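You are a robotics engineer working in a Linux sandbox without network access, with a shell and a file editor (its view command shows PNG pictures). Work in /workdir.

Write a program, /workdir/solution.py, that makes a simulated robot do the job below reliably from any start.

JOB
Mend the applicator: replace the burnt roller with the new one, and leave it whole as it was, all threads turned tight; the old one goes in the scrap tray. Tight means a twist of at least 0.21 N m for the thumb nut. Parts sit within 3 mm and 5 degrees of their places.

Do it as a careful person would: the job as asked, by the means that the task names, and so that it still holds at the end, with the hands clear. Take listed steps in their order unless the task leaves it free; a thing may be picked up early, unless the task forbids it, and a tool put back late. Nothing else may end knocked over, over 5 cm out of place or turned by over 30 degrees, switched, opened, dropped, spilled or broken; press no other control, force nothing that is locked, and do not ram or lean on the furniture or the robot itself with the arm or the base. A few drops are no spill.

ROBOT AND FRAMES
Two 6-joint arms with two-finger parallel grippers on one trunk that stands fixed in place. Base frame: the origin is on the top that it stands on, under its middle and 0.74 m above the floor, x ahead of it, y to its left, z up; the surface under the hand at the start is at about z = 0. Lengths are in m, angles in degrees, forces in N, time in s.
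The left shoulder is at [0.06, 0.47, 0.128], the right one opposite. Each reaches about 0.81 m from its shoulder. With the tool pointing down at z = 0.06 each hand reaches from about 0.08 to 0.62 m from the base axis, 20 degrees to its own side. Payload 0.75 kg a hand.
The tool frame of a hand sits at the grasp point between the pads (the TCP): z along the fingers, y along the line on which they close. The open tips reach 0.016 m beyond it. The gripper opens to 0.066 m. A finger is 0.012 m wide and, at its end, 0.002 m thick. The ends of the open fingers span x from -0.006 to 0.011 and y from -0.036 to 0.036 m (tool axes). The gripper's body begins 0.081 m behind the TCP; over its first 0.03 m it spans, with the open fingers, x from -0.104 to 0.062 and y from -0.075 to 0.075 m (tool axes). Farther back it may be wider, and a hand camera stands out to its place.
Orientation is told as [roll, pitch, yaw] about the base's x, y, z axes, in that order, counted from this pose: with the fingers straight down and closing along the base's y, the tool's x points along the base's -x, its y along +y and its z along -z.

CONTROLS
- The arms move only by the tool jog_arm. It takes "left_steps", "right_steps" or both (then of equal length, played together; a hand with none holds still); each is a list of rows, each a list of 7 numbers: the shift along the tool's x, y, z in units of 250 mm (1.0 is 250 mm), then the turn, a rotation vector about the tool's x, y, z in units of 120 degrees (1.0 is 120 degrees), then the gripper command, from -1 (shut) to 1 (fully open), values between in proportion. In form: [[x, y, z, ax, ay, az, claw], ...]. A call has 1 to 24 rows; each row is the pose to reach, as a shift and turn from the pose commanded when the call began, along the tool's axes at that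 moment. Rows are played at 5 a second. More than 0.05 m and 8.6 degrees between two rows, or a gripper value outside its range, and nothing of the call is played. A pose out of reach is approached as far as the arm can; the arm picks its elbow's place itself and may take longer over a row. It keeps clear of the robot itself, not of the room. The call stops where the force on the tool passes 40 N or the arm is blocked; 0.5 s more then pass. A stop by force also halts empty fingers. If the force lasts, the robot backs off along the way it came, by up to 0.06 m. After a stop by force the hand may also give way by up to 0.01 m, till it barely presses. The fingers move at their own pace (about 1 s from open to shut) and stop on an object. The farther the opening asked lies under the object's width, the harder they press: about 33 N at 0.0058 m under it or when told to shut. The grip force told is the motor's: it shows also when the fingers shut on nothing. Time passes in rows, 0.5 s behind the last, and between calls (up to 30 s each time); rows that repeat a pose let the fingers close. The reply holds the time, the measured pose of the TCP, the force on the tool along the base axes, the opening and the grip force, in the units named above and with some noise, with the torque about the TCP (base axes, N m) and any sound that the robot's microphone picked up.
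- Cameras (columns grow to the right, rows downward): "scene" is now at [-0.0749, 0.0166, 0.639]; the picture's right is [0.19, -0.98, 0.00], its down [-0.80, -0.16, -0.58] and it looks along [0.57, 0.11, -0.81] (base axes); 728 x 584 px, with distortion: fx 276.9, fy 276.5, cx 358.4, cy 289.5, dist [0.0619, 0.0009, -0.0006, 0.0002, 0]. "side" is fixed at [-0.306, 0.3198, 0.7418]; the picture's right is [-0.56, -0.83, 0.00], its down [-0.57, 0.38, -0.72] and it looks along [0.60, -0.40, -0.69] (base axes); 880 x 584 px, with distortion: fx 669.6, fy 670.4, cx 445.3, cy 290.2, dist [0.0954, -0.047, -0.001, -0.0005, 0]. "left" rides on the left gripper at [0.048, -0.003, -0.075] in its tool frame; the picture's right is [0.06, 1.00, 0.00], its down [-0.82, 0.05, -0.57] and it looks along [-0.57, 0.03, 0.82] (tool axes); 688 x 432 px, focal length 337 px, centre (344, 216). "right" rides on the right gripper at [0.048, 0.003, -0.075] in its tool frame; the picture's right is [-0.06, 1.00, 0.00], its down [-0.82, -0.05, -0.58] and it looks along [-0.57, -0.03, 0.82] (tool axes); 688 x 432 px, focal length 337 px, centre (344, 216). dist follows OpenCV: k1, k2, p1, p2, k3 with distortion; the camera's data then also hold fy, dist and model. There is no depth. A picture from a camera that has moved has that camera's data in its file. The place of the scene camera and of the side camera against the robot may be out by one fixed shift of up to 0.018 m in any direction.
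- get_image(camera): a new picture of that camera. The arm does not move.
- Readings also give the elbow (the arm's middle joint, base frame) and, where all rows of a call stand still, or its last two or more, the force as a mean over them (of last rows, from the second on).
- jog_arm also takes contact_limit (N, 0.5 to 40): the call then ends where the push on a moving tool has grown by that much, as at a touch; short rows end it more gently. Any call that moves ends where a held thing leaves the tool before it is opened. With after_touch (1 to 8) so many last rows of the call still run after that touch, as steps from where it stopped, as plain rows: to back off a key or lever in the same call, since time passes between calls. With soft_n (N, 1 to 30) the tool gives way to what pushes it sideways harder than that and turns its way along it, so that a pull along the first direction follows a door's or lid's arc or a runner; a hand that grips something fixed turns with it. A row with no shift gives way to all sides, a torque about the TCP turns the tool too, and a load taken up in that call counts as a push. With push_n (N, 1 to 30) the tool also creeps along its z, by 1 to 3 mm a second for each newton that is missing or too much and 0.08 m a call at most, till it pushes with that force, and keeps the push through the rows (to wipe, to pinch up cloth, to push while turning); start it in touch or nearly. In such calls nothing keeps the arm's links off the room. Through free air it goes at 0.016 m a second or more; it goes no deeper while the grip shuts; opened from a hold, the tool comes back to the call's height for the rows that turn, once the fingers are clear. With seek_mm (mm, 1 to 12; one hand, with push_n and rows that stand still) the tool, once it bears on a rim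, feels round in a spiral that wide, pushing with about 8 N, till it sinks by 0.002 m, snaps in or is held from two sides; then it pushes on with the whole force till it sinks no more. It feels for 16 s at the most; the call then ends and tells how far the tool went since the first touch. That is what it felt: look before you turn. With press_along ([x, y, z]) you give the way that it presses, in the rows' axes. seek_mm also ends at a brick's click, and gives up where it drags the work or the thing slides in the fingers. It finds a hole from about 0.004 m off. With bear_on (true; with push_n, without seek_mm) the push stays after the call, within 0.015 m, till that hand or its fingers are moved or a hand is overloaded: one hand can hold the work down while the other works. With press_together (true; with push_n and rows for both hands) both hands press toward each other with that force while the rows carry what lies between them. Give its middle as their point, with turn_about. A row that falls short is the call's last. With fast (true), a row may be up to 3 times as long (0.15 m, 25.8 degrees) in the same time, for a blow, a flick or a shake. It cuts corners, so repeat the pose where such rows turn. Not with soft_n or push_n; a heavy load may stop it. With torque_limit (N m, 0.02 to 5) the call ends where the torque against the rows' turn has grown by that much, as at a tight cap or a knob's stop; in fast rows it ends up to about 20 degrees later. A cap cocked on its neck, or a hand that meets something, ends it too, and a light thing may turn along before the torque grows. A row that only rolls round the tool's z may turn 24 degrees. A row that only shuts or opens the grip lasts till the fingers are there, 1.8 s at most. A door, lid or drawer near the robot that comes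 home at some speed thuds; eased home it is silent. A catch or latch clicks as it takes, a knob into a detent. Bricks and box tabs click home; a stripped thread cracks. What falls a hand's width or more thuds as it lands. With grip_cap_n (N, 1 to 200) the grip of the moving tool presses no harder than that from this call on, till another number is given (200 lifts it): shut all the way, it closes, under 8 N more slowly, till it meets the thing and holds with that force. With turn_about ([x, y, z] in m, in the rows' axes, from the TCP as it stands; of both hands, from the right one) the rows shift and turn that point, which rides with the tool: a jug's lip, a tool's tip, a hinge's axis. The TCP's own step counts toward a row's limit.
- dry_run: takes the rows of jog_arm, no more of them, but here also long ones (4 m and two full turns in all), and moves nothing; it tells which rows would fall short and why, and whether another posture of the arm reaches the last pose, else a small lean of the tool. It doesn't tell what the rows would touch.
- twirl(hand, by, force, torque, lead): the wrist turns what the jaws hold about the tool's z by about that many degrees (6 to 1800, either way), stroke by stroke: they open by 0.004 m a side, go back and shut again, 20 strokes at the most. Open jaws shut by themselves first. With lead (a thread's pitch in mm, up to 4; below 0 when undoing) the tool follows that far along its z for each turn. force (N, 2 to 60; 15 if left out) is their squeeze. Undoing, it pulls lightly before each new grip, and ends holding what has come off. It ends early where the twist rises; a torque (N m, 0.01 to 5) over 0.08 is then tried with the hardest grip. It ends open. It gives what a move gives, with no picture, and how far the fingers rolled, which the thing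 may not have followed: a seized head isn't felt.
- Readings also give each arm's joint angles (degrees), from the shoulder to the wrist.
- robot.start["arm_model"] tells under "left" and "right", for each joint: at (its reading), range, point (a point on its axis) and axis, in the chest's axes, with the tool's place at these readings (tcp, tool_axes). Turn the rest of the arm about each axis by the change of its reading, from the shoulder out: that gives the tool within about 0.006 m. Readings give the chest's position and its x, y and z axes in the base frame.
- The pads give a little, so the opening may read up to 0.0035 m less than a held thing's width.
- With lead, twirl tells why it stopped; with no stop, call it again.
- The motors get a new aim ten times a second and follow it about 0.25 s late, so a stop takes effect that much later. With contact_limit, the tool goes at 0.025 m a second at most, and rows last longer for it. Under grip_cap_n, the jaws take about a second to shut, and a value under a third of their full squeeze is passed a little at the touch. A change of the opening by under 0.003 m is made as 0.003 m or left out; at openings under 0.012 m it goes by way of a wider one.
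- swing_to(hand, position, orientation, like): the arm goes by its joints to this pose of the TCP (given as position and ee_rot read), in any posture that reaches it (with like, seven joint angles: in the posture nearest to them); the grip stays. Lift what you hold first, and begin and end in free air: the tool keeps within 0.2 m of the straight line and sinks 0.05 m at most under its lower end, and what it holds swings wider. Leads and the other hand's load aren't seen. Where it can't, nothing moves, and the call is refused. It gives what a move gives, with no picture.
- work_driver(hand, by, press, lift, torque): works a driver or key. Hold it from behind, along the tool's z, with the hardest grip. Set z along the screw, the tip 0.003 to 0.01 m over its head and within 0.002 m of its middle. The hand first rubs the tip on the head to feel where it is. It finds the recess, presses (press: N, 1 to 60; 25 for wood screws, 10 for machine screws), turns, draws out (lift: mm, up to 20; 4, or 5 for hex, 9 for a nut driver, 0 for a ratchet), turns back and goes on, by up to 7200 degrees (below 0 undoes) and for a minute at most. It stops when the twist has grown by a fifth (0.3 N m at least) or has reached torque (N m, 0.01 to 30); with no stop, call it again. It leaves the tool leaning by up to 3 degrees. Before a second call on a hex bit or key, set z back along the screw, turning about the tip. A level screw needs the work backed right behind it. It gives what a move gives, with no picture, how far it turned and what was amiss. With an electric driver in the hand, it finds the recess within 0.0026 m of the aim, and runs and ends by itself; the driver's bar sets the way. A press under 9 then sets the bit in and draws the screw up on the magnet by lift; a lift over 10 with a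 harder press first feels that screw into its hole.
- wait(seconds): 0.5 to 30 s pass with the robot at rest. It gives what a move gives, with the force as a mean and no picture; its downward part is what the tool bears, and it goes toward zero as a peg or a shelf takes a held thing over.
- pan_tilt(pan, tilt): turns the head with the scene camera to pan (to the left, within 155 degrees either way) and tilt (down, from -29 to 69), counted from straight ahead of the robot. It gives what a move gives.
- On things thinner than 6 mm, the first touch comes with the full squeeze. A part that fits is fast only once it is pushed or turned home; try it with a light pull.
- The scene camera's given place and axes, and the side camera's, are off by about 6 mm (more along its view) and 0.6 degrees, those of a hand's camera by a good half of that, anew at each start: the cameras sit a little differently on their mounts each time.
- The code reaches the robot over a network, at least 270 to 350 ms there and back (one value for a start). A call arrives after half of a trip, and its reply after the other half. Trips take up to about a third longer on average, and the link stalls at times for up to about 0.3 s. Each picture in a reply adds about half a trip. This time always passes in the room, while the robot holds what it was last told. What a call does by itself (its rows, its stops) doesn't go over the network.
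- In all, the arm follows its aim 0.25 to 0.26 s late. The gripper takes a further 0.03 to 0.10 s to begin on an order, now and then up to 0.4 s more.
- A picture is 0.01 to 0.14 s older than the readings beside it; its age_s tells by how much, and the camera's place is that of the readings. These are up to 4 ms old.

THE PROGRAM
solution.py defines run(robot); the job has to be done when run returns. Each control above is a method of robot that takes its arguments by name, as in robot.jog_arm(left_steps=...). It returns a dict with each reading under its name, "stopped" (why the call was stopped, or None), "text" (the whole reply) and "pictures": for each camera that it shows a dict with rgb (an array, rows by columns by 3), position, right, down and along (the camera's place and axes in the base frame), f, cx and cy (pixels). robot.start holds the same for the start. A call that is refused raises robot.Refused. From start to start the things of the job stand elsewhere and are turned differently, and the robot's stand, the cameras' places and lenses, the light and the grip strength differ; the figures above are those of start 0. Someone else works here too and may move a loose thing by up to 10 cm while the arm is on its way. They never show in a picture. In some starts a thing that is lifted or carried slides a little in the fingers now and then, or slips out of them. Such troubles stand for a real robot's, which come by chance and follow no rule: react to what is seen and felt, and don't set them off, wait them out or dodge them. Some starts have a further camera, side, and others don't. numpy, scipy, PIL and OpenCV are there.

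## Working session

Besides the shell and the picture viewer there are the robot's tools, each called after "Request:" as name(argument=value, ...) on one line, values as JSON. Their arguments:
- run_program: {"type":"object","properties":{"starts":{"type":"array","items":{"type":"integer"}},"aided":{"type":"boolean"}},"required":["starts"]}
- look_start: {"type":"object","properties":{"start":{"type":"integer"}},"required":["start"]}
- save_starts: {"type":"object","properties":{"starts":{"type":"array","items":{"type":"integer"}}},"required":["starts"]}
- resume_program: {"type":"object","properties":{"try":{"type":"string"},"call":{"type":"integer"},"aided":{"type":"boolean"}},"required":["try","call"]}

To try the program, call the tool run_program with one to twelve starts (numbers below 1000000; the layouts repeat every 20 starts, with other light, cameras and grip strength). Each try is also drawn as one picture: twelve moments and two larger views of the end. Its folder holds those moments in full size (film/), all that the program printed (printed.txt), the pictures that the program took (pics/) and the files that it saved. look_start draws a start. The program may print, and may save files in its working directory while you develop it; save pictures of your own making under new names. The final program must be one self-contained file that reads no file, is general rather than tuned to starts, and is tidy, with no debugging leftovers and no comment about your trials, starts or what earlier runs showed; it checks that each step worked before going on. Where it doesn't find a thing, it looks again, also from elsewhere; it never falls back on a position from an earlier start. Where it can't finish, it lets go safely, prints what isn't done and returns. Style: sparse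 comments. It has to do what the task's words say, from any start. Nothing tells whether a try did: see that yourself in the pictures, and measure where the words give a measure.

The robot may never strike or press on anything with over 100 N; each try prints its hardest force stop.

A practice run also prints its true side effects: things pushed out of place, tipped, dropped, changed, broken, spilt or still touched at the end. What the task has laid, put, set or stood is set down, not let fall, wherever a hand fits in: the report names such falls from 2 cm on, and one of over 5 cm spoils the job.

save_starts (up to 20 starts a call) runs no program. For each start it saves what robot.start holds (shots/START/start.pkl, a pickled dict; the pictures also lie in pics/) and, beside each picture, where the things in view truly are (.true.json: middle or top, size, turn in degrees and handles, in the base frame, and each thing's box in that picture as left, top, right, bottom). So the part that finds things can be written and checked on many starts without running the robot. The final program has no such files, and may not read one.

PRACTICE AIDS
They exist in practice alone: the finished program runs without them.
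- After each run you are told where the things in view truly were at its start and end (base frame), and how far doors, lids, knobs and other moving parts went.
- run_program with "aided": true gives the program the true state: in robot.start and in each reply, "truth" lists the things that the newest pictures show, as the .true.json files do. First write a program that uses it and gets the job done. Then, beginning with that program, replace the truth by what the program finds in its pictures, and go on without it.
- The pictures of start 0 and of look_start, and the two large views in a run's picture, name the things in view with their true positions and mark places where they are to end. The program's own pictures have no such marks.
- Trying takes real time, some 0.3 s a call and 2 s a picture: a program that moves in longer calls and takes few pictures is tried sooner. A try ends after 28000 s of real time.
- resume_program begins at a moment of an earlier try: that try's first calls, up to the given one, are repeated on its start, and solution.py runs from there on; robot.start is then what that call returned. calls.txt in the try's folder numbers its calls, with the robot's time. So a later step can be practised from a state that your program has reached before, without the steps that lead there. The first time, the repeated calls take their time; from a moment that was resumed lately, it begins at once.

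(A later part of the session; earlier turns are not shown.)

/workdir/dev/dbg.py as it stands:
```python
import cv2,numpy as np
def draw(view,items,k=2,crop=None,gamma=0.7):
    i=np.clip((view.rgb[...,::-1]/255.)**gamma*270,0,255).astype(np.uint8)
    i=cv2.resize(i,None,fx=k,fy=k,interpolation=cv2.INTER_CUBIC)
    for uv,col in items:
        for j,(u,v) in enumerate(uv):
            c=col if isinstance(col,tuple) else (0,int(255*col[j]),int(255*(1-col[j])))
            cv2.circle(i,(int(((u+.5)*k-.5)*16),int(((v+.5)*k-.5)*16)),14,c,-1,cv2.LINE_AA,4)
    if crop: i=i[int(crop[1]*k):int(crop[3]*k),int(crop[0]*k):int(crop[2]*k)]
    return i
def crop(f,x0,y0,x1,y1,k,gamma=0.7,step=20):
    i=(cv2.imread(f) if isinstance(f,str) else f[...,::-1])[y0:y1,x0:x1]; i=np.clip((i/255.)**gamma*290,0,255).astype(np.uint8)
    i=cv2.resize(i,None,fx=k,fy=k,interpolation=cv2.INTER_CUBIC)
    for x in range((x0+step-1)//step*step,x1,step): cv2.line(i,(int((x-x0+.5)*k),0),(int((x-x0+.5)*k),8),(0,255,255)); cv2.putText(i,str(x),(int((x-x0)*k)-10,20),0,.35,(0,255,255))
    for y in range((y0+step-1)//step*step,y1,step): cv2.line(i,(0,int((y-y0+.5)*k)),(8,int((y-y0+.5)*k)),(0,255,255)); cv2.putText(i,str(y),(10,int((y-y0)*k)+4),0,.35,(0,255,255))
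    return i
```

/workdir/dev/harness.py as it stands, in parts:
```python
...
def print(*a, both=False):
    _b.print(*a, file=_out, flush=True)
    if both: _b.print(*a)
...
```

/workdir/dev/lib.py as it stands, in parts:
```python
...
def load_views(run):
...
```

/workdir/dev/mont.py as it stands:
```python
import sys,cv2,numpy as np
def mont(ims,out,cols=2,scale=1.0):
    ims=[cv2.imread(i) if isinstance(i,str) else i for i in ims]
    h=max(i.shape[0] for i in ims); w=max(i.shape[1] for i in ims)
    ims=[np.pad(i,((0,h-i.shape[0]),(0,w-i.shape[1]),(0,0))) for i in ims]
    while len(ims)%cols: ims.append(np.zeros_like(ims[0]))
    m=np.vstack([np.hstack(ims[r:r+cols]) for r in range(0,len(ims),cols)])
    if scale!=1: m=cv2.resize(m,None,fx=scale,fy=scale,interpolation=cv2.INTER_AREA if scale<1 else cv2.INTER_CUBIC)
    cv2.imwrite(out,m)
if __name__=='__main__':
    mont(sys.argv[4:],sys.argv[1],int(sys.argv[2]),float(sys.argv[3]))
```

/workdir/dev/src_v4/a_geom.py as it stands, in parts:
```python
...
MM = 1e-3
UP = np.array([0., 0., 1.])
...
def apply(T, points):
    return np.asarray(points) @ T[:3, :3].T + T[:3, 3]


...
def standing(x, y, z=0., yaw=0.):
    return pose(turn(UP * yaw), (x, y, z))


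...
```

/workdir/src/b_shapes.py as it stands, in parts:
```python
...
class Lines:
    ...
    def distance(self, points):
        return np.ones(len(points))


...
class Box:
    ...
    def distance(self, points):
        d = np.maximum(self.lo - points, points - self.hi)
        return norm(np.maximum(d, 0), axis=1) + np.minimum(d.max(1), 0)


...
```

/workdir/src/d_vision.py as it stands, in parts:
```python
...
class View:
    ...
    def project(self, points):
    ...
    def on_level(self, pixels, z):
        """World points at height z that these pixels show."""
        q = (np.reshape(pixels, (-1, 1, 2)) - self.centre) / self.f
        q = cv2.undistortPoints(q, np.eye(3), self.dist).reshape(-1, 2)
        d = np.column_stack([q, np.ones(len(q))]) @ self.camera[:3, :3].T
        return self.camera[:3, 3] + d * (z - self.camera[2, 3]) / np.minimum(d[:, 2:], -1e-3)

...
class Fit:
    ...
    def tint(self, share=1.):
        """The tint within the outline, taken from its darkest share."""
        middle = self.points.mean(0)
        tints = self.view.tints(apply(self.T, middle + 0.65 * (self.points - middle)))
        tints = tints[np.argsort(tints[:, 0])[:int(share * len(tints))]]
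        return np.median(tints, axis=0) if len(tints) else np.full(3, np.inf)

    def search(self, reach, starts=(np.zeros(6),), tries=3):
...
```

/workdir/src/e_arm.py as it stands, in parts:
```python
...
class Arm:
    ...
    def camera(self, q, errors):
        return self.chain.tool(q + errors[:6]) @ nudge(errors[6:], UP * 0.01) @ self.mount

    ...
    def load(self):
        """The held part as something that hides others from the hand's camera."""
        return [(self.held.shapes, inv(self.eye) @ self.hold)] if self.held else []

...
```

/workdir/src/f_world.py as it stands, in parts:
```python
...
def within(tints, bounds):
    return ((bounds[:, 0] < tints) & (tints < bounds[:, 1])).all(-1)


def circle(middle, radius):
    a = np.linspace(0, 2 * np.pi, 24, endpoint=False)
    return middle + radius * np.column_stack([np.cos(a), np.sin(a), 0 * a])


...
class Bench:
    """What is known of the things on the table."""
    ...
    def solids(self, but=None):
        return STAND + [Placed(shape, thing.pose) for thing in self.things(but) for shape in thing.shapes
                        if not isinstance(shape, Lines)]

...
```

```bash
cd /workdir && cat src/h_job.py; cat dev/harness.py dev/lib.py dev/sum.sh dev/build.sh
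```

```text
# ---------------------------------------------------------------- the job

STROKE = 220.
FEED = 0.00125 * STROKE / 360  # the nut's travel in one stroke
TIGHT, TIGHT_ENOUGH = 0.33, 0.26  # twist beyond the wrist's own friction; the second is for fingers that slip sooner
TRIES = [(0, 0), (0, 0), (1.2, 0), (-1.2, 0), (0, 1.2), (0, -1.2)]  # mm beside where the pins are seen


class Job(Hands):
    def __init__(self, robot):
        super().__init__(robot)
        self.loose = self.tight = self.laid = self.inspected = False

    # ------------------------------------------------------------ the thread

    def on_nut(self, arm, wrist, height=0.):
        """The tool over the seated nut, with the last joint at this angle."""
        T = raised(self.bench.machine.pose @ self.bench.nut.rest, height)
        return standing(*T[:3, 3], arm.bearing(T[:3, 3]) + arm.side * wrist) @ self.bench.nut.grasps[0]

    def see_nut(self, arm, wrist):
        self.calibrate(arm)
        arm.grip(self.bench.nut.opening)
        self.travel(arm, self.on_nut(arm, wrist, 0.04))
        view = arm.look()
        self.sight(arm, view)
        if not self.on_pins(view, self.bench.nut):
            raise Trouble('the thumb nut is not on its stud')

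    def reach_nut(self, arm, wrist):
        goal = self.on_nut(arm, wrist)
        if (np.abs(gap(arm.tool, goal)[:3]) > (1.5, 1.5, 2.5)).any():
            arm.move(raised(goal, 0.012), pace=10)
            arm.move(goal, pace=4)

    def grip_nut(self, arm, force):
        arm.grip(0, force)
        if abs(arm.width - self.bench.nut.width) > 0.004:
            raise Trouble('the fingers missed the thumb nut')

    def strokes(self, arm, way, count, **options):
        """Turn the nut down (way 1) or up (way -1), till it meets its stop."""
        nut, wrist = self.bench.nut, way * arm.side * STROKE / 2
        for stroke in range(count):
            if stroke:
                arm.roll(-way * STROKE)
            self.reach_nut(arm, wrist)
            self.grip_nut(arm, 200 if way < 0 and nut.rise < 0.002 else 15)
            stopped = arm.roll(way * STROKE, **options)
            arm.grip(nut.opening - 0.006)
            nut.rise = float(np.clip(nut.rise - way * FEED, 0, THREAD))
            if stopped:
                break
        arm.rise(0.03)

    def unscrew(self):
        arm, nut = self.nearest_arm(), self.bench.nut
        wrist = -arm.side * STROKE / 2
        self.see_nut(arm, wrist)
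        self.strokes(arm, -1, int((THREAD - nut.rise) / FEED) + 2)
        self.see_nut(arm, wrist)
        if nut.rise < THREAD - 0.0015:
            raise Trouble('the thumb nut is not loose')
        self.loose, nut.rise = True, THREAD

    def screw(self):
        arm, nut = self.nearest_arm(), self.bench.nut
        wrist = arm.side * STROKE / 2
        self.see_nut(arm, wrist)
        self.strokes(arm, 1, int(nut.rise / FEED) + 3, torque_limit=0.1)
        self.see_nut(arm, wrist / 2)
        if nut.rise > 0.0012:
            raise Trouble('the thumb nut is not down')
        self.reach_nut(arm, wrist / 2)
        arm.roll(4)
        friction, most = np.clip(arm.twist, 0, 0.2), 0.
        self.grip_nut(arm, 200)
        for _ in range(50):
            arm.roll(1.5)
            most = max(most, arm.twist - friction)
            if most > TIGHT:
                break
        arm.grip(nut.opening)
        arm.rise(0.04)
        if most < TIGHT_ENOUGH:
            raise Trouble('the thumb nut is not tight')
        self.tight = True

    # ------------------------------------------------------------ the parts

    def park(self, part, near=None):
        """Stand a part on the table."""
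        if near is None:
            near = 0.7 * self.bench.machine.pose[:3, 3] + 0.3 * self.nearest_arm(part.pose[:3, 3]).shoulder
        for places in self.free_spots(part, near):
            if plan := self.plan(part, places, 0.065):
                arm, grip, start, end = plan
                self.take(arm, part, grip, start)
                return self.set_down(arm, end)
        part.lose()
        raise Trouble(f'no hand can move the {part.name}')

    def put_away(self, arm):
        """Stand the held part on the table, however it sits in the fingers."""
        with suppress(Trouble):
            self.see_hold(arm, arm.look())
        near = 0.7 * self.bench.machine.pose[:3, 3] + 0.3 * arm.shoulder
        for places in self.free_spots(arm.held, near):
            effort, end = self.easiest(arm, arm.held, inv(arm.hold), [raised(T, 0.012) for T in places], 0.055)
            if np.isfinite(effort):
                return self.set_down(arm, raised(end, -0.012), by_feel=True)
        raise Trouble(f'there is no place for the {arm.held.name}')

    def fetch(self, part, places, lift):
        """Take a part so that it can go to one of the places. Where no hand reaches both, it is only brought nearer."""
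        self.look_over()
        plan = self.plan(part, places, lift, 25 if part.seated or part.stands else 180)
        if plan is None:
            self.park(part, (places[0][:3, 3] + part.pose[:3, 3]) / 2)
            raise Trouble(f'the {part.name} has to be taken anew')
        arm, grip, start, end = plan
        self.take(arm, part, grip, start)
        return arm, end

    def scrap(self):
        tray, part = self.bench.tray, self.bench.old

        def places():
            return [levelled(tray.pose, 0.004) @ standing(0, 0, 0, yaw) @ lie for lie, yaws in part.lies for yaw in yaws]

        self.laid = self.bench.scrapped  # where it has fallen in, it is set down anew if a hand can take it
        arm, _ = self.fetch(part, places(), 0.065)
        goal = self.viewpoint(arm, tray.pose[:3, 3], 0.18)
        if goal is not None:
            self.travel(arm, goal)
            view = arm.look()
            self.see_hold(arm, view)
            self.spot(arm, view, tray, 0.025)
        effort, end = self.easiest(arm, part, inv(arm.hold), places(), 0.065)
        if not np.isfinite(effort):
            raise Trouble(f'the {arm.name} hand does not reach the scrap tray')
        self.set_down(arm, end, tray.tint)
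        self.laid = True

    def mount(self, part):
        bench = self.bench
        rest = raised(part.seat, THREAD if part is bench.nut else 0.)
        entry = part.entry - (rest - part.seat)[2, 3]
        arm, end = self.fetch(part, [bench.machine.pose @ rest], entry + 0.02)
        spin = standing(0, 0, 0, yaw_of(inv(bench.machine.pose) @ end)) if len(part.spins) > 1 else np.eye(4)
        tilt = tilt_of(end @ inv(arm.hold))

        def tool(height, beside=(0, 0)):
            return pose(None, (*np.array(beside) * MM, height)) @ bench.machine.pose @ rest @ spin @ inv(arm.hold)

        for beside in TRIES:
            aside = [tool(entry + 0.02) @ pose(None, (0, side, 0)) for side in (-0.028, 0.028)]
            self.travel(arm, min(aside, key=lambda T: self.effort(arm, T, 0., arm.width, bench.solids(part))))
            view = arm.look()
            self.see_hold(arm, view)
            self.sight(arm, view)
            if tilt_of(tool(0)) > tilt + 12:
                raise Trouble(f'the {part.name} has tipped in the fingers')
            for last in (False, False, False, True):
                arm.move(tool(entry + 0.018, beside), pace=10)
                arm.move(tool(entry + 0.011, beside), pace=5)
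                if norm(arm.move(tool(entry + 0.004, beside), pace=4)[:2]) < 0.7 or last:
                    break
            if arm.lower(tool(0, beside), entry + 0.004, 0.003, 9) < 0.003:
                break
            arm.rise(tool(entry + 0.02)[2, 3] - arm.tool[2, 3], pace=8)
        else:
            raise Trouble(f'the {part.name} does not go on')
        self.let_go(arm)
        view = arm.look()
        self.sight(arm, view)
        if not self.on_pins(view, part):
            raise Trouble(f'the {part.name} is not on its seat')

    def inspect(self):
        """See that the burnt roller is still in the tray."""
        bench = self.bench
        self.clear_hands()
        self.inspected = True
        if not bench.old.looks_like(bench.fit(self.look_around(), bench.old, bench.old.pose, (10, 10, 3, 1, 1, 5)).search(10)):
            bench.old.lose()
            bench.tray.lose()

    # ------------------------------------------------------------ order of work

    def next_step(self):
        bench = self.bench
        if self.calibration is None:
            return self.survey,
        for arm in self.arms:
            if arm.held:
                return self.put_away, arm
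        for thing in (bench.tray, *bench.parts):
            if thing.pose is None:
                return self.search, thing
        for part in bench.parts:
            if not (part.seated or part.stands or part is bench.old):
                return self.park, part
        if bench.old.seated and bench.nut.seated:
            return (self.park, bench.nut) if self.loose else (self.unscrew,)
        if bench.old.seated and bench.bridge.seated:
            return self.park, bench.bridge
        if not (bench.scrapped and self.laid):
            return self.scrap,
        for part in (bench.new, bench.bridge, bench.nut):
            if not part.seated or part is not bench.nut and part.rise > 0.0025 and not bench.nut.seated:
                return self.mount, part
        if not self.tight:
            return self.screw,
        return None if self.inspected else (self.inspect,)

    def recover(self):
        """Open empty fingers and get them clear."""
        self.loose = False
        for arm in self.arms:
            if arm.tool[2, 3] < 0.2:
                with suppress(Trouble):
                    if not arm.held and arm.claw < 0:
                        arm.grip(max(arm.width + 0.012, 0.045))
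                    arm.rise(0.05)

    def leave(self):
        """Leave whatever is still held on the surface below it, and take the hands away."""
        for arm in self.arms:
            with suppress(Trouble):
                if arm.held:
                    height = apply(arm.tool @ arm.hold, arm.held.points)[:, 2].min()
                    arm.lower(raised(arm.tool, -height), height, 0.004, 5)
                    self.let_go(arm)
        for arm in self.arms:
            with suppress(Trouble):
                self.withdraw(arm)

    def undone(self):
        bench = self.bench
        checks = {'the burnt roller is not in the scrap tray': bench.scrapped,
                  'the new roller is not on its shaft': bench.new.seated,
                  'the bridge is not on its pins': bench.bridge.seated,
                  'the thumb nut is not tightened': self.tight}
        return [text for text, done in checks.items() if not done]

    def do(self):
        troubles = 0
        for _ in range(80):
            step = self.next_step()
            if step is None or troubles > (18 if step[0] == self.put_away else 15):
                break
            try:
                step[0](*step[1:])
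            except Exception as trouble:
                print(f'Setback: {trouble}.')
                troubles += 1
                self.recover()
        self.leave()
        print('Not done: ' + '; '.join(self.undone()) + '.' if self.undone() else 'Done.')


def run(robot):
    Job(robot).do()


# ================================================================ development harness
import resource, pickle, time as _time, traceback as _tb
np.set_printoptions(suppress=True, linewidth=200, precision=3)
NOTES = []; LOG = []; MOVES = []; VIEWS = []; STATE = {'n': 0, 'pic': 0, 'robot': None, 'job': None}
import builtins as _b
_out = open('detail.txt', 'w')
def print(*a, both=False):
    _b.print(*a, file=_out, flush=True)
    if both: _b.print(*a)
class Spy:
    def __init__(s, robot):
        s.r = robot; s.start = robot.start; s.Refused = robot.Refused; s.truth = robot.start.get('truth'); s.last = robot.start
    def __getattr__(s, name):
        def call(**kw):
            r = getattr(s.r, name)(**kw); STATE['n'] += 1
            if name == 'get_image': STATE['pic'] += 1; s.truth = r.get('truth')
            else: s.last = r
            LOG.append((name, kw, {k: (v if k != 'pictures' else {c: {a: b for a, b in p.items() if a != 'rgb'} for c, p in v.items()}) for k, v in r.items()}))
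            extra = [l for l in r['text'].split('\n') if 'sound' in l.lower() or 'heard' in l.lower()]
            if r.get('stopped') or extra:
                print('   #%d %s %s -> %s | %s' % (STATE['n'], name, {k: v for k, v in kw.items() if 'steps' not in k}, r.get('stopped'), extra))
            return r
        return call
NAMES = {'bridge': 'bearing bridge', 'leaflet': 'applicator leaflet'}
def truth(name):
    for t in STATE['robot'].truth or []:
        if t['name'] == NAMES.get(name, name) and 'centre' in t: return '%s z %s yaw %s tilt %s' % (t['centre'][:2], t['foot_top_z'], t['yaw'], t['tilt'])
    return ''
def overlay(view, items, k=1.5, gamma=0.8):
    i = np.clip((view.rgb[..., ::-1] / 255.) ** gamma * 260, 0, 255).astype(np.uint8)
    i = cv2.resize(i, None, fx=k, fy=k, interpolation=cv2.INTER_CUBIC)
    for uv, col in items:
        for j, (u, v) in enumerate(uv):
            c = col if isinstance(col, tuple) else (0, int(255 * col[j]), int(255 * (1 - col[j])))
            cv2.circle(i, (int(((u + .5) * k - .5) * 16), int(((v + .5) * k - .5) * 16)), 18, c, -1, cv2.LINE_AA, 4)
    return i
def show(tag, fit):
    view = fit.view; view.fits = getattr(view, 'fits', []) + [(view.project(apply(fit.T, fit.points)), fit.hits)]
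    cv2.imwrite('v%03d.jpg' % getattr(view, 'n', STATE['n']), overlay(view, view.fits))
def P(T, raw=False): return '[%.1f %.1f %.1f | yaw %.1f lean %.1f]' % (*(T[:3, 3] / MM), yaw_of(T), lean_of(T) if raw else min(lean_of(T), 180 - lean_of(T))) if T is not None else 'None'
def spy(cls, name, after=None, before=None):
    if not hasattr(cls, name): return
    f = getattr(cls, name)
    def g(self, *a, **k):
        if before: before(self, *a, **k)
        try: r = f(self, *a, **k)
        except Exception as e:
            if not getattr(e, 'told', 0): e.told = 1; NOTES.append('!! #%d %s in %s: %s' % (STATE['n'], type(e).__name__, name, e)); print(NOTES[-1]); isinstance(e, Trouble) or print(_tb.format_exc())
            raise
        if after: after(self, r, *a, **k)
        return r
    setattr(cls, name, g)
def _moved(arm, r, path, free=True, **k):
    MOVES.append((STATE['n'], arm.name, path[0], path[-1], arm.q, arm.aim, arm.way, arm.drift, free, arm.held and arm.held.name))
    print('   #%d %s to %s miss %s F %s w %.1f' % (STATE['n'], arm.name, P(arm.tool_at(path[-1])), np.round(gap(arm.tool_at(path[-1]), arm.tool), 1), STATE['robot'].last[arm.name + '_force'], arm.width / MM))
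spy(Arm, 'follow', _moved)
spy(Arm, 'grip', lambda arm, r, width, *a: width or print('   #%d %s grip w %.1f F %.1f at %s' % (STATE['n'], arm.name, arm.width / MM, arm.squeeze, P(arm.tool))))
def _looked(arm, v):
    v.n = STATE['n']
    VIEWS.append(dict(n=STATE['n'], arm=arm.name, q=arm.q, camera=v.camera, tool=arm.tool, mount=arm.mount, width=arm.width, errors=arm.errors.copy(), held=arm.held and arm.held.name, hold=arm.hold,
                      poses={t.name: t.pose for t in STATE['job'].bench.things()}, seated=[p.name for p in STATE['job'].bench.parts if p.seated]))
spy(Arm, 'look', _looked)
spy(Arm, 'roll', lambda arm, r, a, *b, **k: (abs(a) < 50 or k or 0) and print('   #%d roll %.0f q7 %.1f twist %.2f w %.1f %s' % (STATE['n'], a, arm.q[5], arm.twist, arm.width / MM, P(arm.tool))))
spy(Arm, 'lower', lambda arm, r, *a, **k: print('  #%d lower ends %.1f above' % (STATE['n'], r / MM)))
spy(Hands, 'on_pins', lambda s, r, view, part: _fit('on_pins ' + part.name, r, '%s true %s' % (r and np.round(r.tint(), 2), truth(part.name))))
spy(Bench, 'share', lambda s, r, view, *a, **k: hasattr(view, 'q') and len(a[0]) > 24 and print('  #%d floor' % STATE['n'], r))
def _fit(tag, fit, more=''):
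    if fit is None: return print('  #%d %s: none' % (STATE['n'], tag))
    if not fit.count: return print('  #%d %s: empty' % (STATE['n'], tag))
    show(tag, fit); print('  #%d %s q %.2f n %d x %s %s %s' % (STATE['n'], tag, fit.quality, fit.count, np.round(fit.x, 1), '' if tag.startswith('hold') else P(fit.pose, True), more))
spy(Hands, 'sight', lambda s, r, arm, view, *a, **k: _fit('sight ' + arm.name, r, np.round(gap(s.calibration.place(), r.pose), 1)))
spy(Hands, 'spot', lambda s, r, arm, view, thing, *a, **k: getattr(thing, 'seated', 0) or _fit('spot ' + thing.name, r, '%s true %s' % (np.round(r.tint(), 2), truth(thing.name))))
spy(Hands, 'see_hold', lambda s, r, arm, view, *a, **k: _fit('hold ' + arm.held.name, r, 'in tool %s %s true %s' % (np.round(arm.hold[:3, 3] / MM, 1), np.round(arm.hold[:3, 2], 3), truth(arm.held.name)) + ' is ' + P(arm.tool @ arm.hold)))
spy(Bench, 'find', lambda s, r, view, thing, *a, **k: _fit('find ' + thing.name, r, '%s true %s' % (r and np.round(apply(r.pose, thing.middle) / MM), truth(thing.name))))
spy(Bench, 'news', lambda s, r, t: print('  #%d news' % STATE['n'], np.round(np.array(r) / MM).tolist()))
spy(Hands, 'plan', lambda s, r, part, *a, **k: print('  plan', part.name, r and (r[0].name, 'tilt %.0f' % tilt_of(r[1]), P(r[-2] @ r[1]), P(r[-1] @ r[1]))))
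for _n in STEPS if 'STEPS' in globals() else ('survey', 'search', 'unscrew', 'screw', 'tighten', 'park', 'scrap', 'mount', 'take', 'set_down', 'let_go', 'travel', 'calibrate', 'insert', 'recover', 'inspect', 'put_away', 'fetch', 'look_for', 'leave'):
    spy(Job, _n, before=None if _n in ('travel', 'calibrate') else lambda s, *a, _n=_n, **k: print('== #%d t=%.0f %s %s' % (STATE['n'], STATE['robot'].last['time'], _n, ' '.join(x.name for x in a if hasattr(x, 'name')))))
spy(Job, '__init__', lambda s, *a: STATE.update(job=s))
import os, re as _re, random as _random
START = int(_re.search(r'start(\d+)', os.getcwd()).group(1)) if 'start' in os.getcwd() else 0
DROPS = {}
if 1000 <= START < 100000:
    _r = _random.Random(START)
    _kinds = [('thumb nut', True), ('bridge', True), ('burnt roller', True), ('new roller', False), ('bridge', False), ('thumb nut', False)]
    _top = {_kinds[0]: 26, _kinds[1]: 46, _kinds[2]: 84}
    for _k in _r.sample(_kinds, 2) if START < 10000 else [_kinds[START // 10000 - 1]]:
        DROPS[_k] = _top.get(_k, 60) + _r.choice([_r.uniform(-20, 0), _r.uniform(0, 40), _r.uniform(40, 160)])
    NOTES.append('drops %s' % {k: round(v) for k, v in DROPS.items()})
_take, _play = Job.take, Arm.play
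def take(self, arm, part, *a, **k):
    arm.due = DROPS.pop((part.name, part.seated), None); arm.gone = 0
    return _take(self, arm, part, *a, **k)
def play(self, steps, claws=None, **o):
    if self.held and getattr(self, 'due', None) is not None and claws is None:
        here = self.tool[:3, 3] + self.command[:3, 3] - self.at_ease()[:3, 3]
        for k, step in enumerate(steps):
            p = (self.command @ step)[:3, 3]; self.gone += norm(p - here) / MM; here = p
            if self.gone > self.due:
                self.due = None; part = self.held; wide = 2 * (part.width + 0.007) / OPEN - 1
                steps = (steps + steps[-1:] * 3)[:k + 3]; self.held = None
                _play(self, steps, [self.claw] * (k + 1) + [wide] * 2); self.held = part
                NOTES.append('DROP #%d %s at %s' % (STATE['n'], part.name, P(self.tool))); print(NOTES[-1])
                _play(self, [np.eye(4)] * 4, [-1.] * 4)
                return None
    return _play(self, steps, claws, **o)
Job.take, Arm.play = take, play
_run = run
def run(robot):
    t0 = _time.process_time(); STATE['robot'] = Spy(robot)
    try: _run(STATE['robot'])
    except Exception as e: print(_tb.format_exc()); NOTES.append('CRASH %r' % e)
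    finally:
        pickle.dump(dict(log=LOG, moves=MOVES, views=VIEWS), open('log.pkl', 'wb'))
        print('\n'.join(NOTES), both=True)
        print('calls', STATE['n'], 'pictures', STATE['pic'], 'cpu %.0f' % (_time.process_time() - t0), 'time', STATE['robot'].last['time'], 'MB', resource.getrusage(0).ru_maxrss // 1000, 'sys %.0f' % resource.getrusage(0).ru_stime, both=True)
import glob,pickle,sys
for _f in sorted(glob.glob('/workdir/src/[a-y]_*.py')): exec(compile(open(_f).read(),_f,'exec'))
np.set_printoptions(suppress=True,linewidth=200)
from dbg import draw,crop
from mont import mont
def rot(rpy): return Rotation.from_euler('xyz', rpy, degrees=True).as_matrix() @ FINGERS_DOWN
import json
def load_views(run):
    D=pickle.load(open(f'/workdir/runs/{run}/log.pkl','rb')); out=[]
    files=[f for f in sorted(glob.glob(f'/workdir/runs/{run}/pics/*.png')) if not f.split('/')[-1].startswith('000')]
    pics=[(i+1,r) for i,(name,kw,r) in enumerate(D['log']) if name=='get_image']
    assert len(files)==len(pics),(len(files),len(pics))
    byn={w['n']:w for w in D['views']}
    for f,(n,r) in zip(files,pics):
        c,p=list(r['pictures'].items())[0]; p=dict(p); p['rgb']=cv2.imread(f)[...,::-1]
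        v=View(p); v.n,v.file,v.name,v.truth=n,f,c,r.get('truth')
        if n in byn:
            w=byn[n]; v.__dict__.update({k:w[k] for k in w if k!='n'}); v.blind=finger_mask(v,w['mount'],w['width'])
        out.append(v)
    return out
def true_things(s,cam='scene'):
    t=json.load(open(glob.glob(f'/workdir/shots/{s}/pics/*{cam}*.true.json')[0]))['things']
    return {x['name']:x for x in t if 'centre' in x}
WHOLE=MACHINE+placed(ROLLER,standing(0,0,.034))+placed(BRIDGE,standing(0,-.035,.087))+placed(NUT,standing(0,-.046,.099))
#!/bin/bash
# short digest of runs
cd /workdir/runs
for r in $(ls -d $1* | sort -V); do echo -n "$r lower: "; grep "lower ends\|roll [0-9] " $r/detail.txt | awk '/lower/{printf "%s ",$4} /roll/{printf "[%s] ",$7}'; echo -n " floor: "; grep " floor " $r/detail.txt | sed 's/.*floor (\([0-9]*\), np.float64(\(....\).*/\1:\2/' | tr '\n' ' '; echo; done
#!/bin/bash
# usage: build.sh [extra files...]  -> solution.py
cd /workdir; cat src/[a-y]_*.py "$@" > solution.py; python3 -m py_compile solution.py && wc -l solution.py; rm -rf __pycache__
```

```bash
cd /workdir && grep -n "new roller" runs/024_start1013/detail.txt | head -60; ls runs/024_start1013 | head -80
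```

```text
7:  #5 find new roller q 0.60 n 65 x [ 0.3  1.2 -0.2  0.  -0.   0. ] [39.0 -106.2 -0.2 | yaw 0.0 lean 0.0] [  39. -106.   26.] true [0.038, -0.13] z [0.0, 0.052] yaw 144.0 tilt 0
151:== #163 t=360 mount new roller
152:== #163 t=360 fetch new roller
154:  plan new roller ('right', 'tilt 0', '[46.9 -131.3 36.8 | yaw -104.8 lean 0.0]', '[288.3 -40.2 71.0 | yaw -90.3 lean 0.1]')
155:== #165 t=364 take right new roller
157:!! #168 Trouble in spot: the new roller is not where it was
158:Setback: the new roller is not where it was.
161:== #169 t=374 search new roller
164:== #171 t=378 look_for new roller
166:  #174 find new roller q 0.57 n 80 x [-0.8  0.8 -0.1 -0.1 -0.   0. ] [44.5 -131.4 -0.1 | yaw 0.0 lean 0.1] [  44. -131.   26.] true [0.038, -0.13] z [0.0, 0.052] yaw 144.0 tilt 0
167:== #174 t=382 look_for new roller
169:  #177 find new roller q 0.38 n 183 x [-0.   0.  -1.  -0.1 -0.1 -0. ] [45.5 -130.8 -1.0 | yaw -0.0 lean 0.2] [  45. -131.   25.] true [0.038, -0.13] z [0.0, 0.052] yaw 144.0 tilt 0
170:== #177 t=390 mount new roller
171:== #177 t=390 fetch new roller
173:  plan new roller ('right', 'tilt 0', '[45.9 -128.8 35.9 | yaw -105.0 lean 0.2]', '[288.3 -40.2 71.0 | yaw -90.3 lean 0.1]')
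174:== #179 t=396 take right new roller
176:!! #182 Trouble in spot: the new roller is not where it was
177:Setback: the new roller is not where it was.
180:== #183 t=406 search new roller
183:== #185 t=410 look_for new roller
185:  #188 find new roller q 0.57 n 76 x [ 0.   0.   0.5 -0.1 -0.   0. ] [45.4 -132.1 0.5 | yaw 0.0 lean 0.1] [  45. -132.   27.] true [0.038, -0.13] z [0.0, 0.052] yaw 144.0 tilt 0
186:== #188 t=414 look_for new roller
188:  #191 find new roller q 0.42 n 185 x [ 0.1  0.1 -1.  -0.1 -0.2 -0. ] [45.6 -130.8 -1.0 | yaw -0.0 lean 0.2] [  46. -131.   25.] true [0.038, -0.13] z [0.0, 0.052] yaw 144.0 tilt 0
189:== #191 t=421 mount new roller
190:== #191 t=421 fetch new roller
192:  plan new roller ('right', 'tilt 0', '[46.0 -128.7 36.0 | yaw -105.0 lean 0.2]', '[288.3 -40.2 71.0 | yaw -90.3 lean 0.1]')
193:== #193 t=427 take right new roller
195:!! #196 Trouble in spot: the new roller is not where it was
196:Setback: the new roller is not where it was.
199:== #197 t=437 search new roller
202:== #199 t=440 look_for new roller
204:  #202 find new roller q 0.58 n 71 x [-0.1  0.7  0.3 -0.1 -0.  -0. ] [45.1 -131.4 0.3 | yaw -0.0 lean 0.1] [  45. -131.   26.] true [0.038, -0.13] z [0.0, 0.052] yaw 144.0 tilt 0
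205:== #202 t=445 look_for new roller
207:  #205 find new roller q 0.40 n 185 x [-0.1 -0.2 -1.  -0.2 -0.1 -0. ] [45.4 -130.7 -1.0 | yaw -0.0 lean 0.2] [  45. -131.   25.] true [0.038, -0.13] z [0.0, 0.052] yaw 144.0 tilt 0
208:== #205 t=452 mount new roller
209:== #205 t=452 fetch new roller
211:  plan new roller ('right', 'tilt 0', '[45.8 -128.7 36.0 | yaw -105.0 lean 0.2]', '[288.3 -40.2 71.0 | yaw -90.3 lean 0.1]')
212:== #207 t=458 take right new roller
214:!! #210 Trouble in spot: the new roller is not where it was
215:Setback: the new roller is not where it was.
218:== #211 t=468 search new roller
221:== #213 t=472 look_for new roller
223:  #216 find new roller q 0.56 n 80 x [-0.6  0.2  0.2 -0.1 -0.   0. ] [45.2 -132.2 0.2 | yaw 0.0 lean 0.1] [  45. -132.   26.] true [0.038, -0.13] z [0.0, 0.052] yaw 144.0 tilt 0
224:== #216 t=476 look_for new roller
226:  #219 find new roller q 0.43 n 185 x [ 0.1  0.4 -1.2 -0.1 -0.2  0. ] [45.6 -130.4 -1.2 | yaw 0.0 lean 0.2] [  46. -130.   25.] true [0.038, -0.13] z [0.0, 0.052] yaw 144.0 tilt 0
227:== #219 t=484 mount new roller
228:== #219 t=484 fetch new roller
230:  plan new roller ('right', 'tilt 0', '[46.0 -128.5 35.8 | yaw -105.0 lean 0.2]', '[288.3 -40.2 71.0 | yaw -90.3 lean 0.1]')
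231:== #221 t=490 take right new roller
233:!! #224 Trouble in spot: the new roller is not where it was
234:Setback: the new roller is not where it was.
237:== #225 t=500 search new roller
240:== #227 t=504 look_for new roller
242:  #230 find new roller q 0.57 n 75 x [-0.3  0.5  0.4 -0.1 -0.  -0. ] [44.5 -131.3 0.4 | yaw -0.0 lean 0.1] [  44. -131.   26.] true [0.038, -0.13] z [0.0, 0.052] yaw 144.0 tilt 0
243:== #230 t=508 look_for new roller
245:  #233 find new roller q 0.42 n 183 x [ 0.1  0.1 -0.9 -0.1 -0.1 -0. ] [45.6 -130.8 -0.9 | yaw -0.0 lean 0.2] [  46. -131.   25.] true [0.038, -0.13] z [0.0, 0.052] yaw 144.0 tilt 0
246:== #233 t=516 mount new roller
247:== #233 t=516 fetch new roller
249:  plan new roller ('right', 'tilt 0', '[46.1 -128.8 36.1 | yaw -105.0 lean 0.2]', '[288.3 -40.2 71.0 | yaw -90.3 lean 0.1]')
250:== #235 t=521 take right new roller
calls.txt
detail.txt
film
film.png
log.pkl
pics
printed.txt
solution.py
v005.jpg
v007.jpg
v009.jpg
v011.jpg
v014.jpg
v072.jpg
v076.jpg
v082.jpg
v084.jpg
v094.jpg
v097.jpg
v103.jpg
v105.jpg
v114.jpg
v118.jpg
v120.jpg
v122.jpg
v125.jpg
v138.jpg
v143.jpg
v149.jpg
v151.jpg
v153.jpg
v163.jpg
v174.jpg
v177.jpg
v188.jpg
v191.jpg
v202.jpg
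v205.jpg
v216.jpg
v219.jpg
v230.jpg
v233.jpg
v244.jpg
v247.jpg
v258.jpg
v261.jpg
v272.jpg
v275.jpg
v286.jpg
v289.jpg
v300.jpg
v303.jpg
v314.jpg
v317.jpg
v328.jpg
v331.jpg
v342.jpg
v345.jpg
v356.jpg
v359.jpg
v364.jpg
```

```bash
cd /workdir/dev && cat > t_1013.py <<'E'
from lib import *
V=load_views('024_start1013')
b=Bench()
for v in V:
    if not hasattr(v,'poses') or v.n<160 or v.n>215: continue
    for t in (b.machine,b.leaflet,b.tray,*b.parts):
        t.pose=v.poses.get(t.name); t.seated=t.name in v.seated
    if b.new.pose is None: print(v.n,'no pose'); continue
    for spread in (0.025,):
        fit=b.fit(v,b.new,b.new.pose,(spread/MM,spread/MM,2,.7,.7,8))
        fit.search(spread*v.f[0]/norm(fit.guess[:3,3])+6,tries=4)
        print(v.n,v.file[-14:],'q %.2f n %d'%(fit.quality,fit.count),np.round(fit.x,1),np.round(fit.tint(),2),v.table, np.round(v.camera[:3,3],3))
E
python3 t_1013.py
```

```text
Traceback (most recent call last):
  File "/workdir/dev/t_1013.py", line 12, in <module>
    print(v.n,v.file[-14:],'q %.2f n %d'%(fit.quality,fit.count),np.round(fit.x,1),np.round(fit.tint(),2),v.table, np.round(v.camera[:3,3],3))
                                                                          ^^^^^
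AttributeError: 'Fit' object has no attribute 'x'
```

```bash
cd /workdir/dev && cat > t_1013.py <<'E'
from lib import *
V=load_views('024_start1013')
b=Bench()
ims=[]
for v in V:
    if not hasattr(v,'poses') or v.n not in (168,174,177,182): continue
    for t in (b.machine,b.leaflet,b.tray,*b.parts):
        t.pose=v.poses.get(t.name); t.seated=t.name in v.seated
    T=standing(.0455,-.1308)
    for spread in (0.025,):
        fit=b.fit(v,b.new,T,(spread/MM,spread/MM,2,.7,.7,8))
        fit.search(spread*v.f[0]/norm(fit.guess[:3,3])+6,tries=4)
        print(v.n,v.file[-14:],'q %.2f n %d'%(fit.quality,fit.count),fit.count and (np.round(fit.x,1),np.round(fit.tint(),2)),v.table, np.round(v.camera[:3,3],3))
    im=v.rgb[...,::-1].astype(np.uint8).copy()
    if fit.count:
        for (u,w),h in zip(v.project(apply(fit.T,fit.points)),fit.hits): cv2.circle(im,(int(u),int(w)),1,(0,int(255*h),int(255*(1-h))),-1)
    ims.append(im)
cv2.imwrite('/tmp/a.png',np.vstack([np.hstack(ims[:2]),np.hstack(ims[2:])]))
E
python3 t_1013.py
```

```text
168 /200_right.png q 0.35 n 161 (array([ 0.6, -0.1, -1.3, -0.1, -0.1,  0. ]), array([-0.4 , -0.06, -0.1 ], dtype=float32)) [220.35172 217.94089 210.22293] [ 0.034 -0.176  0.205]
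174 /206_right.png q 0.56 n 80 (array([-1. , -0.5, -0. , -0.2,  0. , -0. ]), array([ 0.08, -0.06, -0.08], dtype=float32)) [187.56631 182.2298  171.34886] [ 0.15  -0.31   0.266]
177 /209_right.png q 0.39 n 186 (array([-0.1, -0.3, -0.7, -0.3, -0. , -0. ]), array([-0.22, -0.06, -0.12], dtype=float32)) [220.91553 217.19417 206.78459] [ 0.047 -0.197  0.177]
182 /214_right.png q 0.33 n 165 (array([ 0.4, -0.6, -0.6, -0. , -0. ,  0. ]), array([-0.47, -0.05, -0.1 ], dtype=float32)) [217.33578 215.51859 208.10571] [ 0.034 -0.171  0.203]
```

View /tmp/a.png

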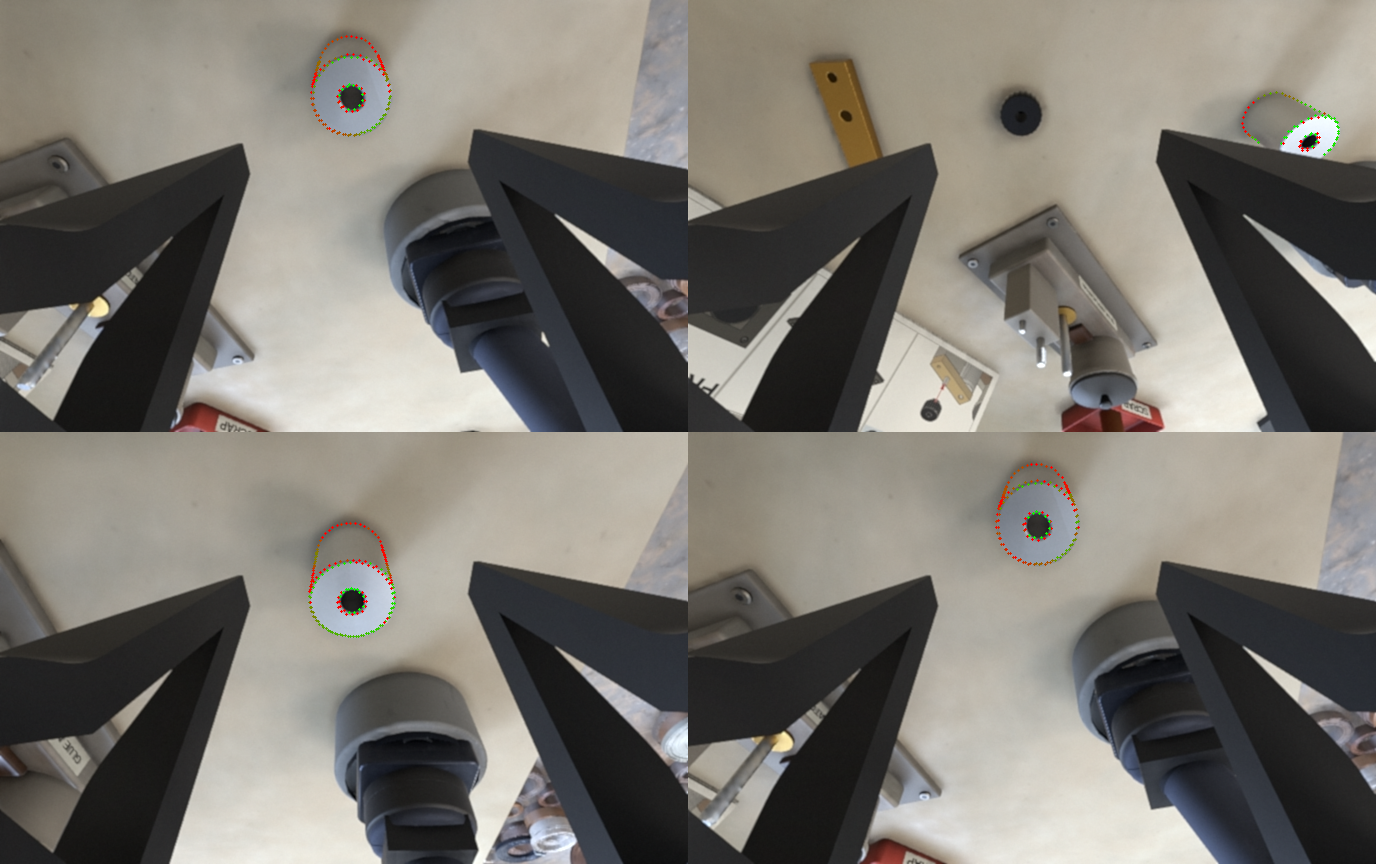

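```bash
cd /workdir/dev && cat > t_false.py <<'E'
from lib import *
import random
from multiprocessing import Pool
def one(run):
    try: V=load_views(run)
    except Exception as e: return []
    b=Bench(); out=[]; r=random.Random(1)
    while V:
        v=V.pop()
        if not hasattr(v,'poses') or v.camera[2,3]>0.23 or v.held or v.n>200: continue
        for t in (b.machine,b.leaflet,b.tray,*b.parts):
            t.pose=v.poses.get(t.name); t.seated=t.name in v.seated
        p=v.on_level((344+r.uniform(-40,40),r.uniform(40,160)),0.0)[0]
        if distance(b.solids(),(p+UP*.005)[None])[0]<0.03: continue
        for part in b.parts:
            keep=part.pose
            T=standing(*p[:2],0,r.uniform(0,360))
            part.pose=T
            fit=b.fit(v,part,T,(25,25,2,.7,.7,8)); fit.search(0.025*v.f[0]/norm(fit.guess[:3,3])+6,tries=4)
            part.pose=keep
            if fit.count>13 and (keep is None or norm(keep[:3,3]-p)>0.07): out.append((part.name,round(fit.quality,2),bool(within(fit.tint(part.dark_share),part.tint)),run,v.n))
    return out
if __name__=='__main__':
    runs=[r.split('/')[-1] for r in sorted(glob.glob('/workdir/runs/02[0-4]_*'))][::2]
    with Pool(2) as p: R=sum(p.map(one,runs,1),[])
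    for n in ('new roller','burnt roller','thumb nut','bridge'):
        x=sorted([r for r in R if r[0]==n],key=lambda r:-r[1]); print(n,len(x),[r[1] for r in x[:8]],'tint ok',[r[1:] for r in x if r[2]][:5])
E
OMP_NUM_THREADS=1 timeout 500 python3 t_false.py
```

```text
new roller 2 [np.float64(0.36), np.float64(0.08)] tint ok [(np.float64(0.36), True, '022_start30006', 95), (np.float64(0.08), True, '022_start30006', 131)]
burnt roller 2 [np.float64(0.37), np.float64(0.07)] tint ok []
thumb nut 0 [] tint ok []
bridge 2 [np.float64(0.12), np.float64(0.04)] tint ok []
```

```bash
cd /workdir && grep -n "miss" runs/023_start1003/detail.txt | awk '{print}' | sed -n '1,400p' | grep -n "" | awk -F'miss' '{split($2,a,/[][ ]+/); if (sqrt(a[2]^2+a[3]^2+a[4]^2)>7) print}' | head -20
```

```text
90:193:   #199 right to [285.0 -212.2 83.8 | yaw 45.0 lean 40.4] miss [  0.9   1.8 -31.9   0.7  -0.5   0.1] F [-1.3, 2.0, -3.1] w 55.7
91:195:   #201 right to [149.8 -280.1 260.0 | yaw -135.0 lean 0.0] miss [  0.1  -1.1 -37.9   1.6  -3.1  -0.7] F [2.3, 1.0, -7.7] w 55.7
92:198:   #204 right to [287.7 -295.0 190.0 | yaw -142.5 lean 0.0] miss [  3.4   1.9 -30.7   1.4  -2.4  -0.6] F [-8.7, -4.3, -5.8] w 65.6
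93:201:   #207 right to [279.4 -224.7 100.0 | yaw -131.8 lean 0.0] miss [  8.3   6.1 -27.    1.5  -1.9  -0.7] F [-6.8, -7.6, -2.0] w 65.6
94:205:   #209 right to [149.8 -280.1 260.0 | yaw -135.0 lean 0.0] miss [ -2.1  -1.  -32.7   1.9  -2.1  -0.1] F [1.4, 0.1, -7.8] w 65.6
95:208:   #212 right to [294.4 -205.9 125.9 | yaw -120.0 lean 0.4] miss [  8.7   6.1 -21.8   2.1  -1.9  -0.3] F [-8.2, -7.5, -1.3] w 65.6
96:210:   #214 right to [294.7 -206.4 90.8 | yaw -120.0 lean 0.4] miss [  9.3   8.7 -19.8   2.   -1.7  -0.2] F [1.5, 2.4, 6.1] w 65.6
97:212:   #217 right to [294.4 -206.3 71.2 | yaw -120.0 lean 0.5] miss [ 11.3   8.2 -17.1   2.5  -2.3  -0.4] F [8.7, 8.2, -3.1] w 55.7
98:213:   #218 right to [294.4 -206.3 48.2 | yaw -120.0 lean 0.5] miss [ 12.9  11.1 -12.4   2.5  -2.2  -0.2] F [2.7, 2.2, 5.7] w 55.7
99:214:   #219 right to [294.4 -206.3 36.2 | yaw -120.0 lean 0.5] miss [15.6 13.9 -5.8  3.8 -3.3 -0.2] F [3.1, 3.0, 1.0] w 55.7
102:219:   #222 right to [338.3 -167.0 66.2 | yaw -120.2 lean 12.5] miss [13.1 10.1 -8.4  2.5 -2.5 -0.1] F [-0.9, -1.4, -7.5] w 44.4
103:221:   #223 right to [149.8 -280.1 260.0 | yaw -135.0 lean 0.0] miss [ -2.5  -2.  -18.2   3.6  -2.6   0.5] F [5.7, 8.2, 5.3] w 44.4
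104:224:   #226 right to [280.1 -223.0 190.0 | yaw -131.7 lean 0.0] miss [  2.9   2.5 -12.7   2.8  -2.1   0.2] F [-8.1, -7.2, -3.6] w 65.6
105:227:   #229 right to [280.9 -224.4 100.0 | yaw -132.0 lean 0.0] miss [ 10.4  11.2 -15.3   2.3  -1.8  -0.1] F [-0.5, 0.3, 2.9] w 65.6
106:231:   #231 right to [149.8 -280.1 260.0 | yaw -135.0 lean 0.0] miss [ -3.7  -5.  -18.8   2.4  -1.8   0.6] F [1.4, 0.7, -6.0] w 65.6
107:234:   #234 right to [294.7 -206.4 125.7 | yaw -120.0 lean 0.3] miss [10.9  6.8 -8.7  2.5 -1.4 -0.3] F [-7.7, -7.6, -2.0] w 65.6
108:236:   #236 right to [295.1 -207.0 90.6 | yaw -120.1 lean 0.4] miss [12.5  8.7 -7.4  2.4 -1.9 -0.5] F [2.1, 0.7, 4.2] w 65.6
109:238:   #239 right to [294.5 -206.9 70.7 | yaw -120.2 lean 0.5] miss [12.1 10.8 -5.9  2.1 -1.9 -0.5] F [2.8, 1.2, 3.5] w 55.4
110:239:   #240 right to [294.5 -206.9 47.7 | yaw -120.2 lean 0.5] miss [11.9 11.8 -4.7  2.1 -1.9 -0.2] F [2.3, 1.7, 5.7] w 55.4
111:240:   #241 right to [294.5 -206.9 35.7 | yaw -120.2 lean 0.5] miss [12.9 13.9  4.2  3.2 -2.6 -0.2] F [2.2, 1.9, 3.2] w 55.4
```

```bash
cd /workdir && sed -n 178,196p runs/023_start1003/detail.txt; python3 - <<'E'
import pickle,numpy as np
D=pickle.load(open('/workdir/runs/023_start1003/log.pkl','rb'))
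for i in range(194,201):
    n,kw,r=D['log'][i]; print(i+1,n,{k:(np.round(v,3).tolist() if 'steps' in k else v) for k,v in kw.items()}); print('   ',r['text'][:200].replace('\n',' | '), r.get('right_position'), r.get('right_joint angles'), r['time'])
E
python3 - <<'E'
import pickle,glob,collections,re
C=collections.Counter()
for f in glob.glob('/workdir/runs/02*/log.pkl'):
    try: D=pickle.load(open(f,'rb'))
    except: continue
    for n,kw,r in D['log']:
        for l in r['text'].split('\n'):
            if not re.match(r'(left|right)_|time|chest|head',l): C[re.sub(r'[-\d.]+','#',l)[:200]]+=1
for k,v in C.most_common(30): print(v,k)
E
```

```text
== #185 t=387 set_down right
   #187 right to [285.2 -214.8 100.0 | yaw 45.1 lean 39.8] miss [-0.7 -2.7 -4.3 -0.3  0.9 -0.3] F [-0.7, 1.0, 4.6] w 34.5
  #188 hold new roller q 0.83 n 331 x [-0.1  0.   0.3  0.   0.1  0. ]  in tool [-17.3   0.   31.6] [ 0.639  0.001 -0.769] true [0.288, -0.212] z [0.062, 0.115] yaw 119.0 tilt 1 is [288.9 -212.8 60.3 | yaw -135.3 lean 0.8]
  #188 floor (12, np.float64(0.9230769230769231))
   #189 right to [285.1 -214.9 55.4 | yaw 45.2 lean 39.7] miss [ 0.  -2.  -1.2 -0.1  0.3 -0.3] F [0.6, 1.2, 0.3] w 34.5
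   #190 right to [285.1 -214.9 43.4 | yaw 45.2 lean 39.7] miss [-0.4  0.8 -0.6  0.1  0.2 -0.3] F [3.6, -1.2, -0.8] w 34.5
   #191 right to [285.1 -214.9 41.4 | yaw 45.2 lean 39.7] miss [-1.4  0.9  0.8  0.1  0.1 -0.1] F [1.5, 0.8, -0.3] w 34.5
   #192 right to [285.1 -214.9 39.4 | yaw 45.2 lean 39.7] miss [-1.3  1.   0.3  0.   0.3 -0.1] F [1.4, 0.0, -0.3] w 34.5
   #193 right to [285.1 -214.9 37.4 | yaw 45.2 lean 39.7] miss [-1.3  1.  -0.1  0.   0.3  0.1] F [1.8, 0.4, 0.1] w 34.5
   #194 right to [285.1 -214.9 35.4 | yaw 45.2 lean 39.7] miss [-1.1  0.7  0.6  0.2  0.4 -0.1] F [1.5, 1.7, -0.1] w 34.5
   #195 right to [285.1 -214.9 33.4 | yaw 45.2 lean 39.7] miss [-0.5  1.   0.6  0.1  0.3  0. ] F [1.9, 0.4, 3.5] w 34.5
   #196 right to [285.1 -214.9 31.4 | yaw 45.2 lean 39.7] miss [-0.1  1.8  2.5  0.5 -0.1  0.2] F [0.4, -0.9, 6.1] w 34.5
   #197 right to [285.1 -214.9 29.4 | yaw 45.2 lean 39.7] miss [ 0.5  2.1  4.5  0.5 -0.4  0.3] F [-0.5, -2.6, 9.3] w 34.5
  #197 lower ends -1.5 above
== #197 t=412 let_go right
   #199 right to [285.0 -212.2 83.8 | yaw 45.0 lean 40.4] miss [  0.9   1.8 -31.9   0.7  -0.5   0.1] F [-1.3, 2.0, -3.1] w 55.7
== #199 t=415 search new roller
   #201 right to [149.8 -280.1 260.0 | yaw -135.0 lean 0.0] miss [  0.1  -1.1 -37.9   1.6  -3.1  -0.7] F [2.3, 1.0, -7.7] w 55.7
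  #202 news [[304.0, -283.0, 20.0]]
8541 right joints allow a turn about the tool's z of: [#, #]
3448 left joints allow a turn about the tool's z of: [#, #]
2450 taken
277 stops so far: #, the hardest at # N
23 stopped in row # (right hand): the torque grew by the amount asked; the commanded pose is now the measured one
13 stopped in row # (left hand): the force on the tool passed its limit at # N (the readings are from after the stop); the commanded pose is now the measured one
9 heard: thud
4 stopped in row # (right hand): the held thing left the tool; the commanded pose is now the measured one
3 stopped in row # (left hand): the torque grew by the amount asked; the commanded pose is now the measured one
2 stopped in row # (left hand): the held thing left the tool; the commanded pose is now the measured one
1 right hand out of reach, approached as far as the arm can: row # (row #: the arm would meet the robot's body; short by # m and # degrees)
1 heard: thud, thud, thud, thud
1 left hand out of reach, approached as far as the arm can: row # (row #: the arm would meet the robot's body; short by # m and # degrees)
1 stopped in row # (right hand): the force on the tool passed its limit at # N (the readings are from after the stop); the commanded pose is now the measured oneTraceback (most recent call last):
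  File "<stdin>", line 2, in <module>
FileNotFoundError: [Errno 2] No such file or directory: '/workdir/runs/023_start1003/log.pkl'
```

```bash
cd /workdir && sed -n 197,202p runs/023_start1003/calls.txt | cut -c1-400; python3 - <<'E'
import pickle,glob,collections,re,numpy as np
for f in sorted(glob.glob('/workdir/runs/0*/log.pkl')):
    try: D=pickle.load(open(f,'rb'))
    except: continue
    if not isinstance(D,dict) or 'log' not in D: continue
    for i,(n,kw,r) in enumerate(D['log']):
        for l in r['text'].split('\n'):
            if 'out of reach' in l:
                s='left' if 'left hand' in l else 'right'
                print(f[14:32],i+1,l,r[s+'_position'],r[s+'_ee_rot'],r[s+'_joint angles'],r['stopped'],len(kw.get(s+'_steps',[])))
E
```

```text
021_start1006/log. 182 left hand out of reach, approached as far as the arm can: row 5 (row 5: the arm would meet the robot's body; short by 0.011 m and 0.0 degrees) [-0.0975, 0.4219, 0.1137] [-1.5, -1.3, -162.8] [161.1, -35.3, 0.0, 143.5, 1.6, 70.5, -2.3] None 6
022_start30006/log 127 right hand out of reach, approached as far as the arm can: row 24 (row 24: the arm would meet the robot's body; short by 0.004 m and 0.0 degrees) [0.1111, -0.1482, 0.0893] [-0.9, 39.5, 118.8] [91.7, 21.9, 0.0, 96.1, -17.9, 97.6, -24.1] None 24sed: can't read runs/023_start1003/calls.txt: No such file or directory
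```

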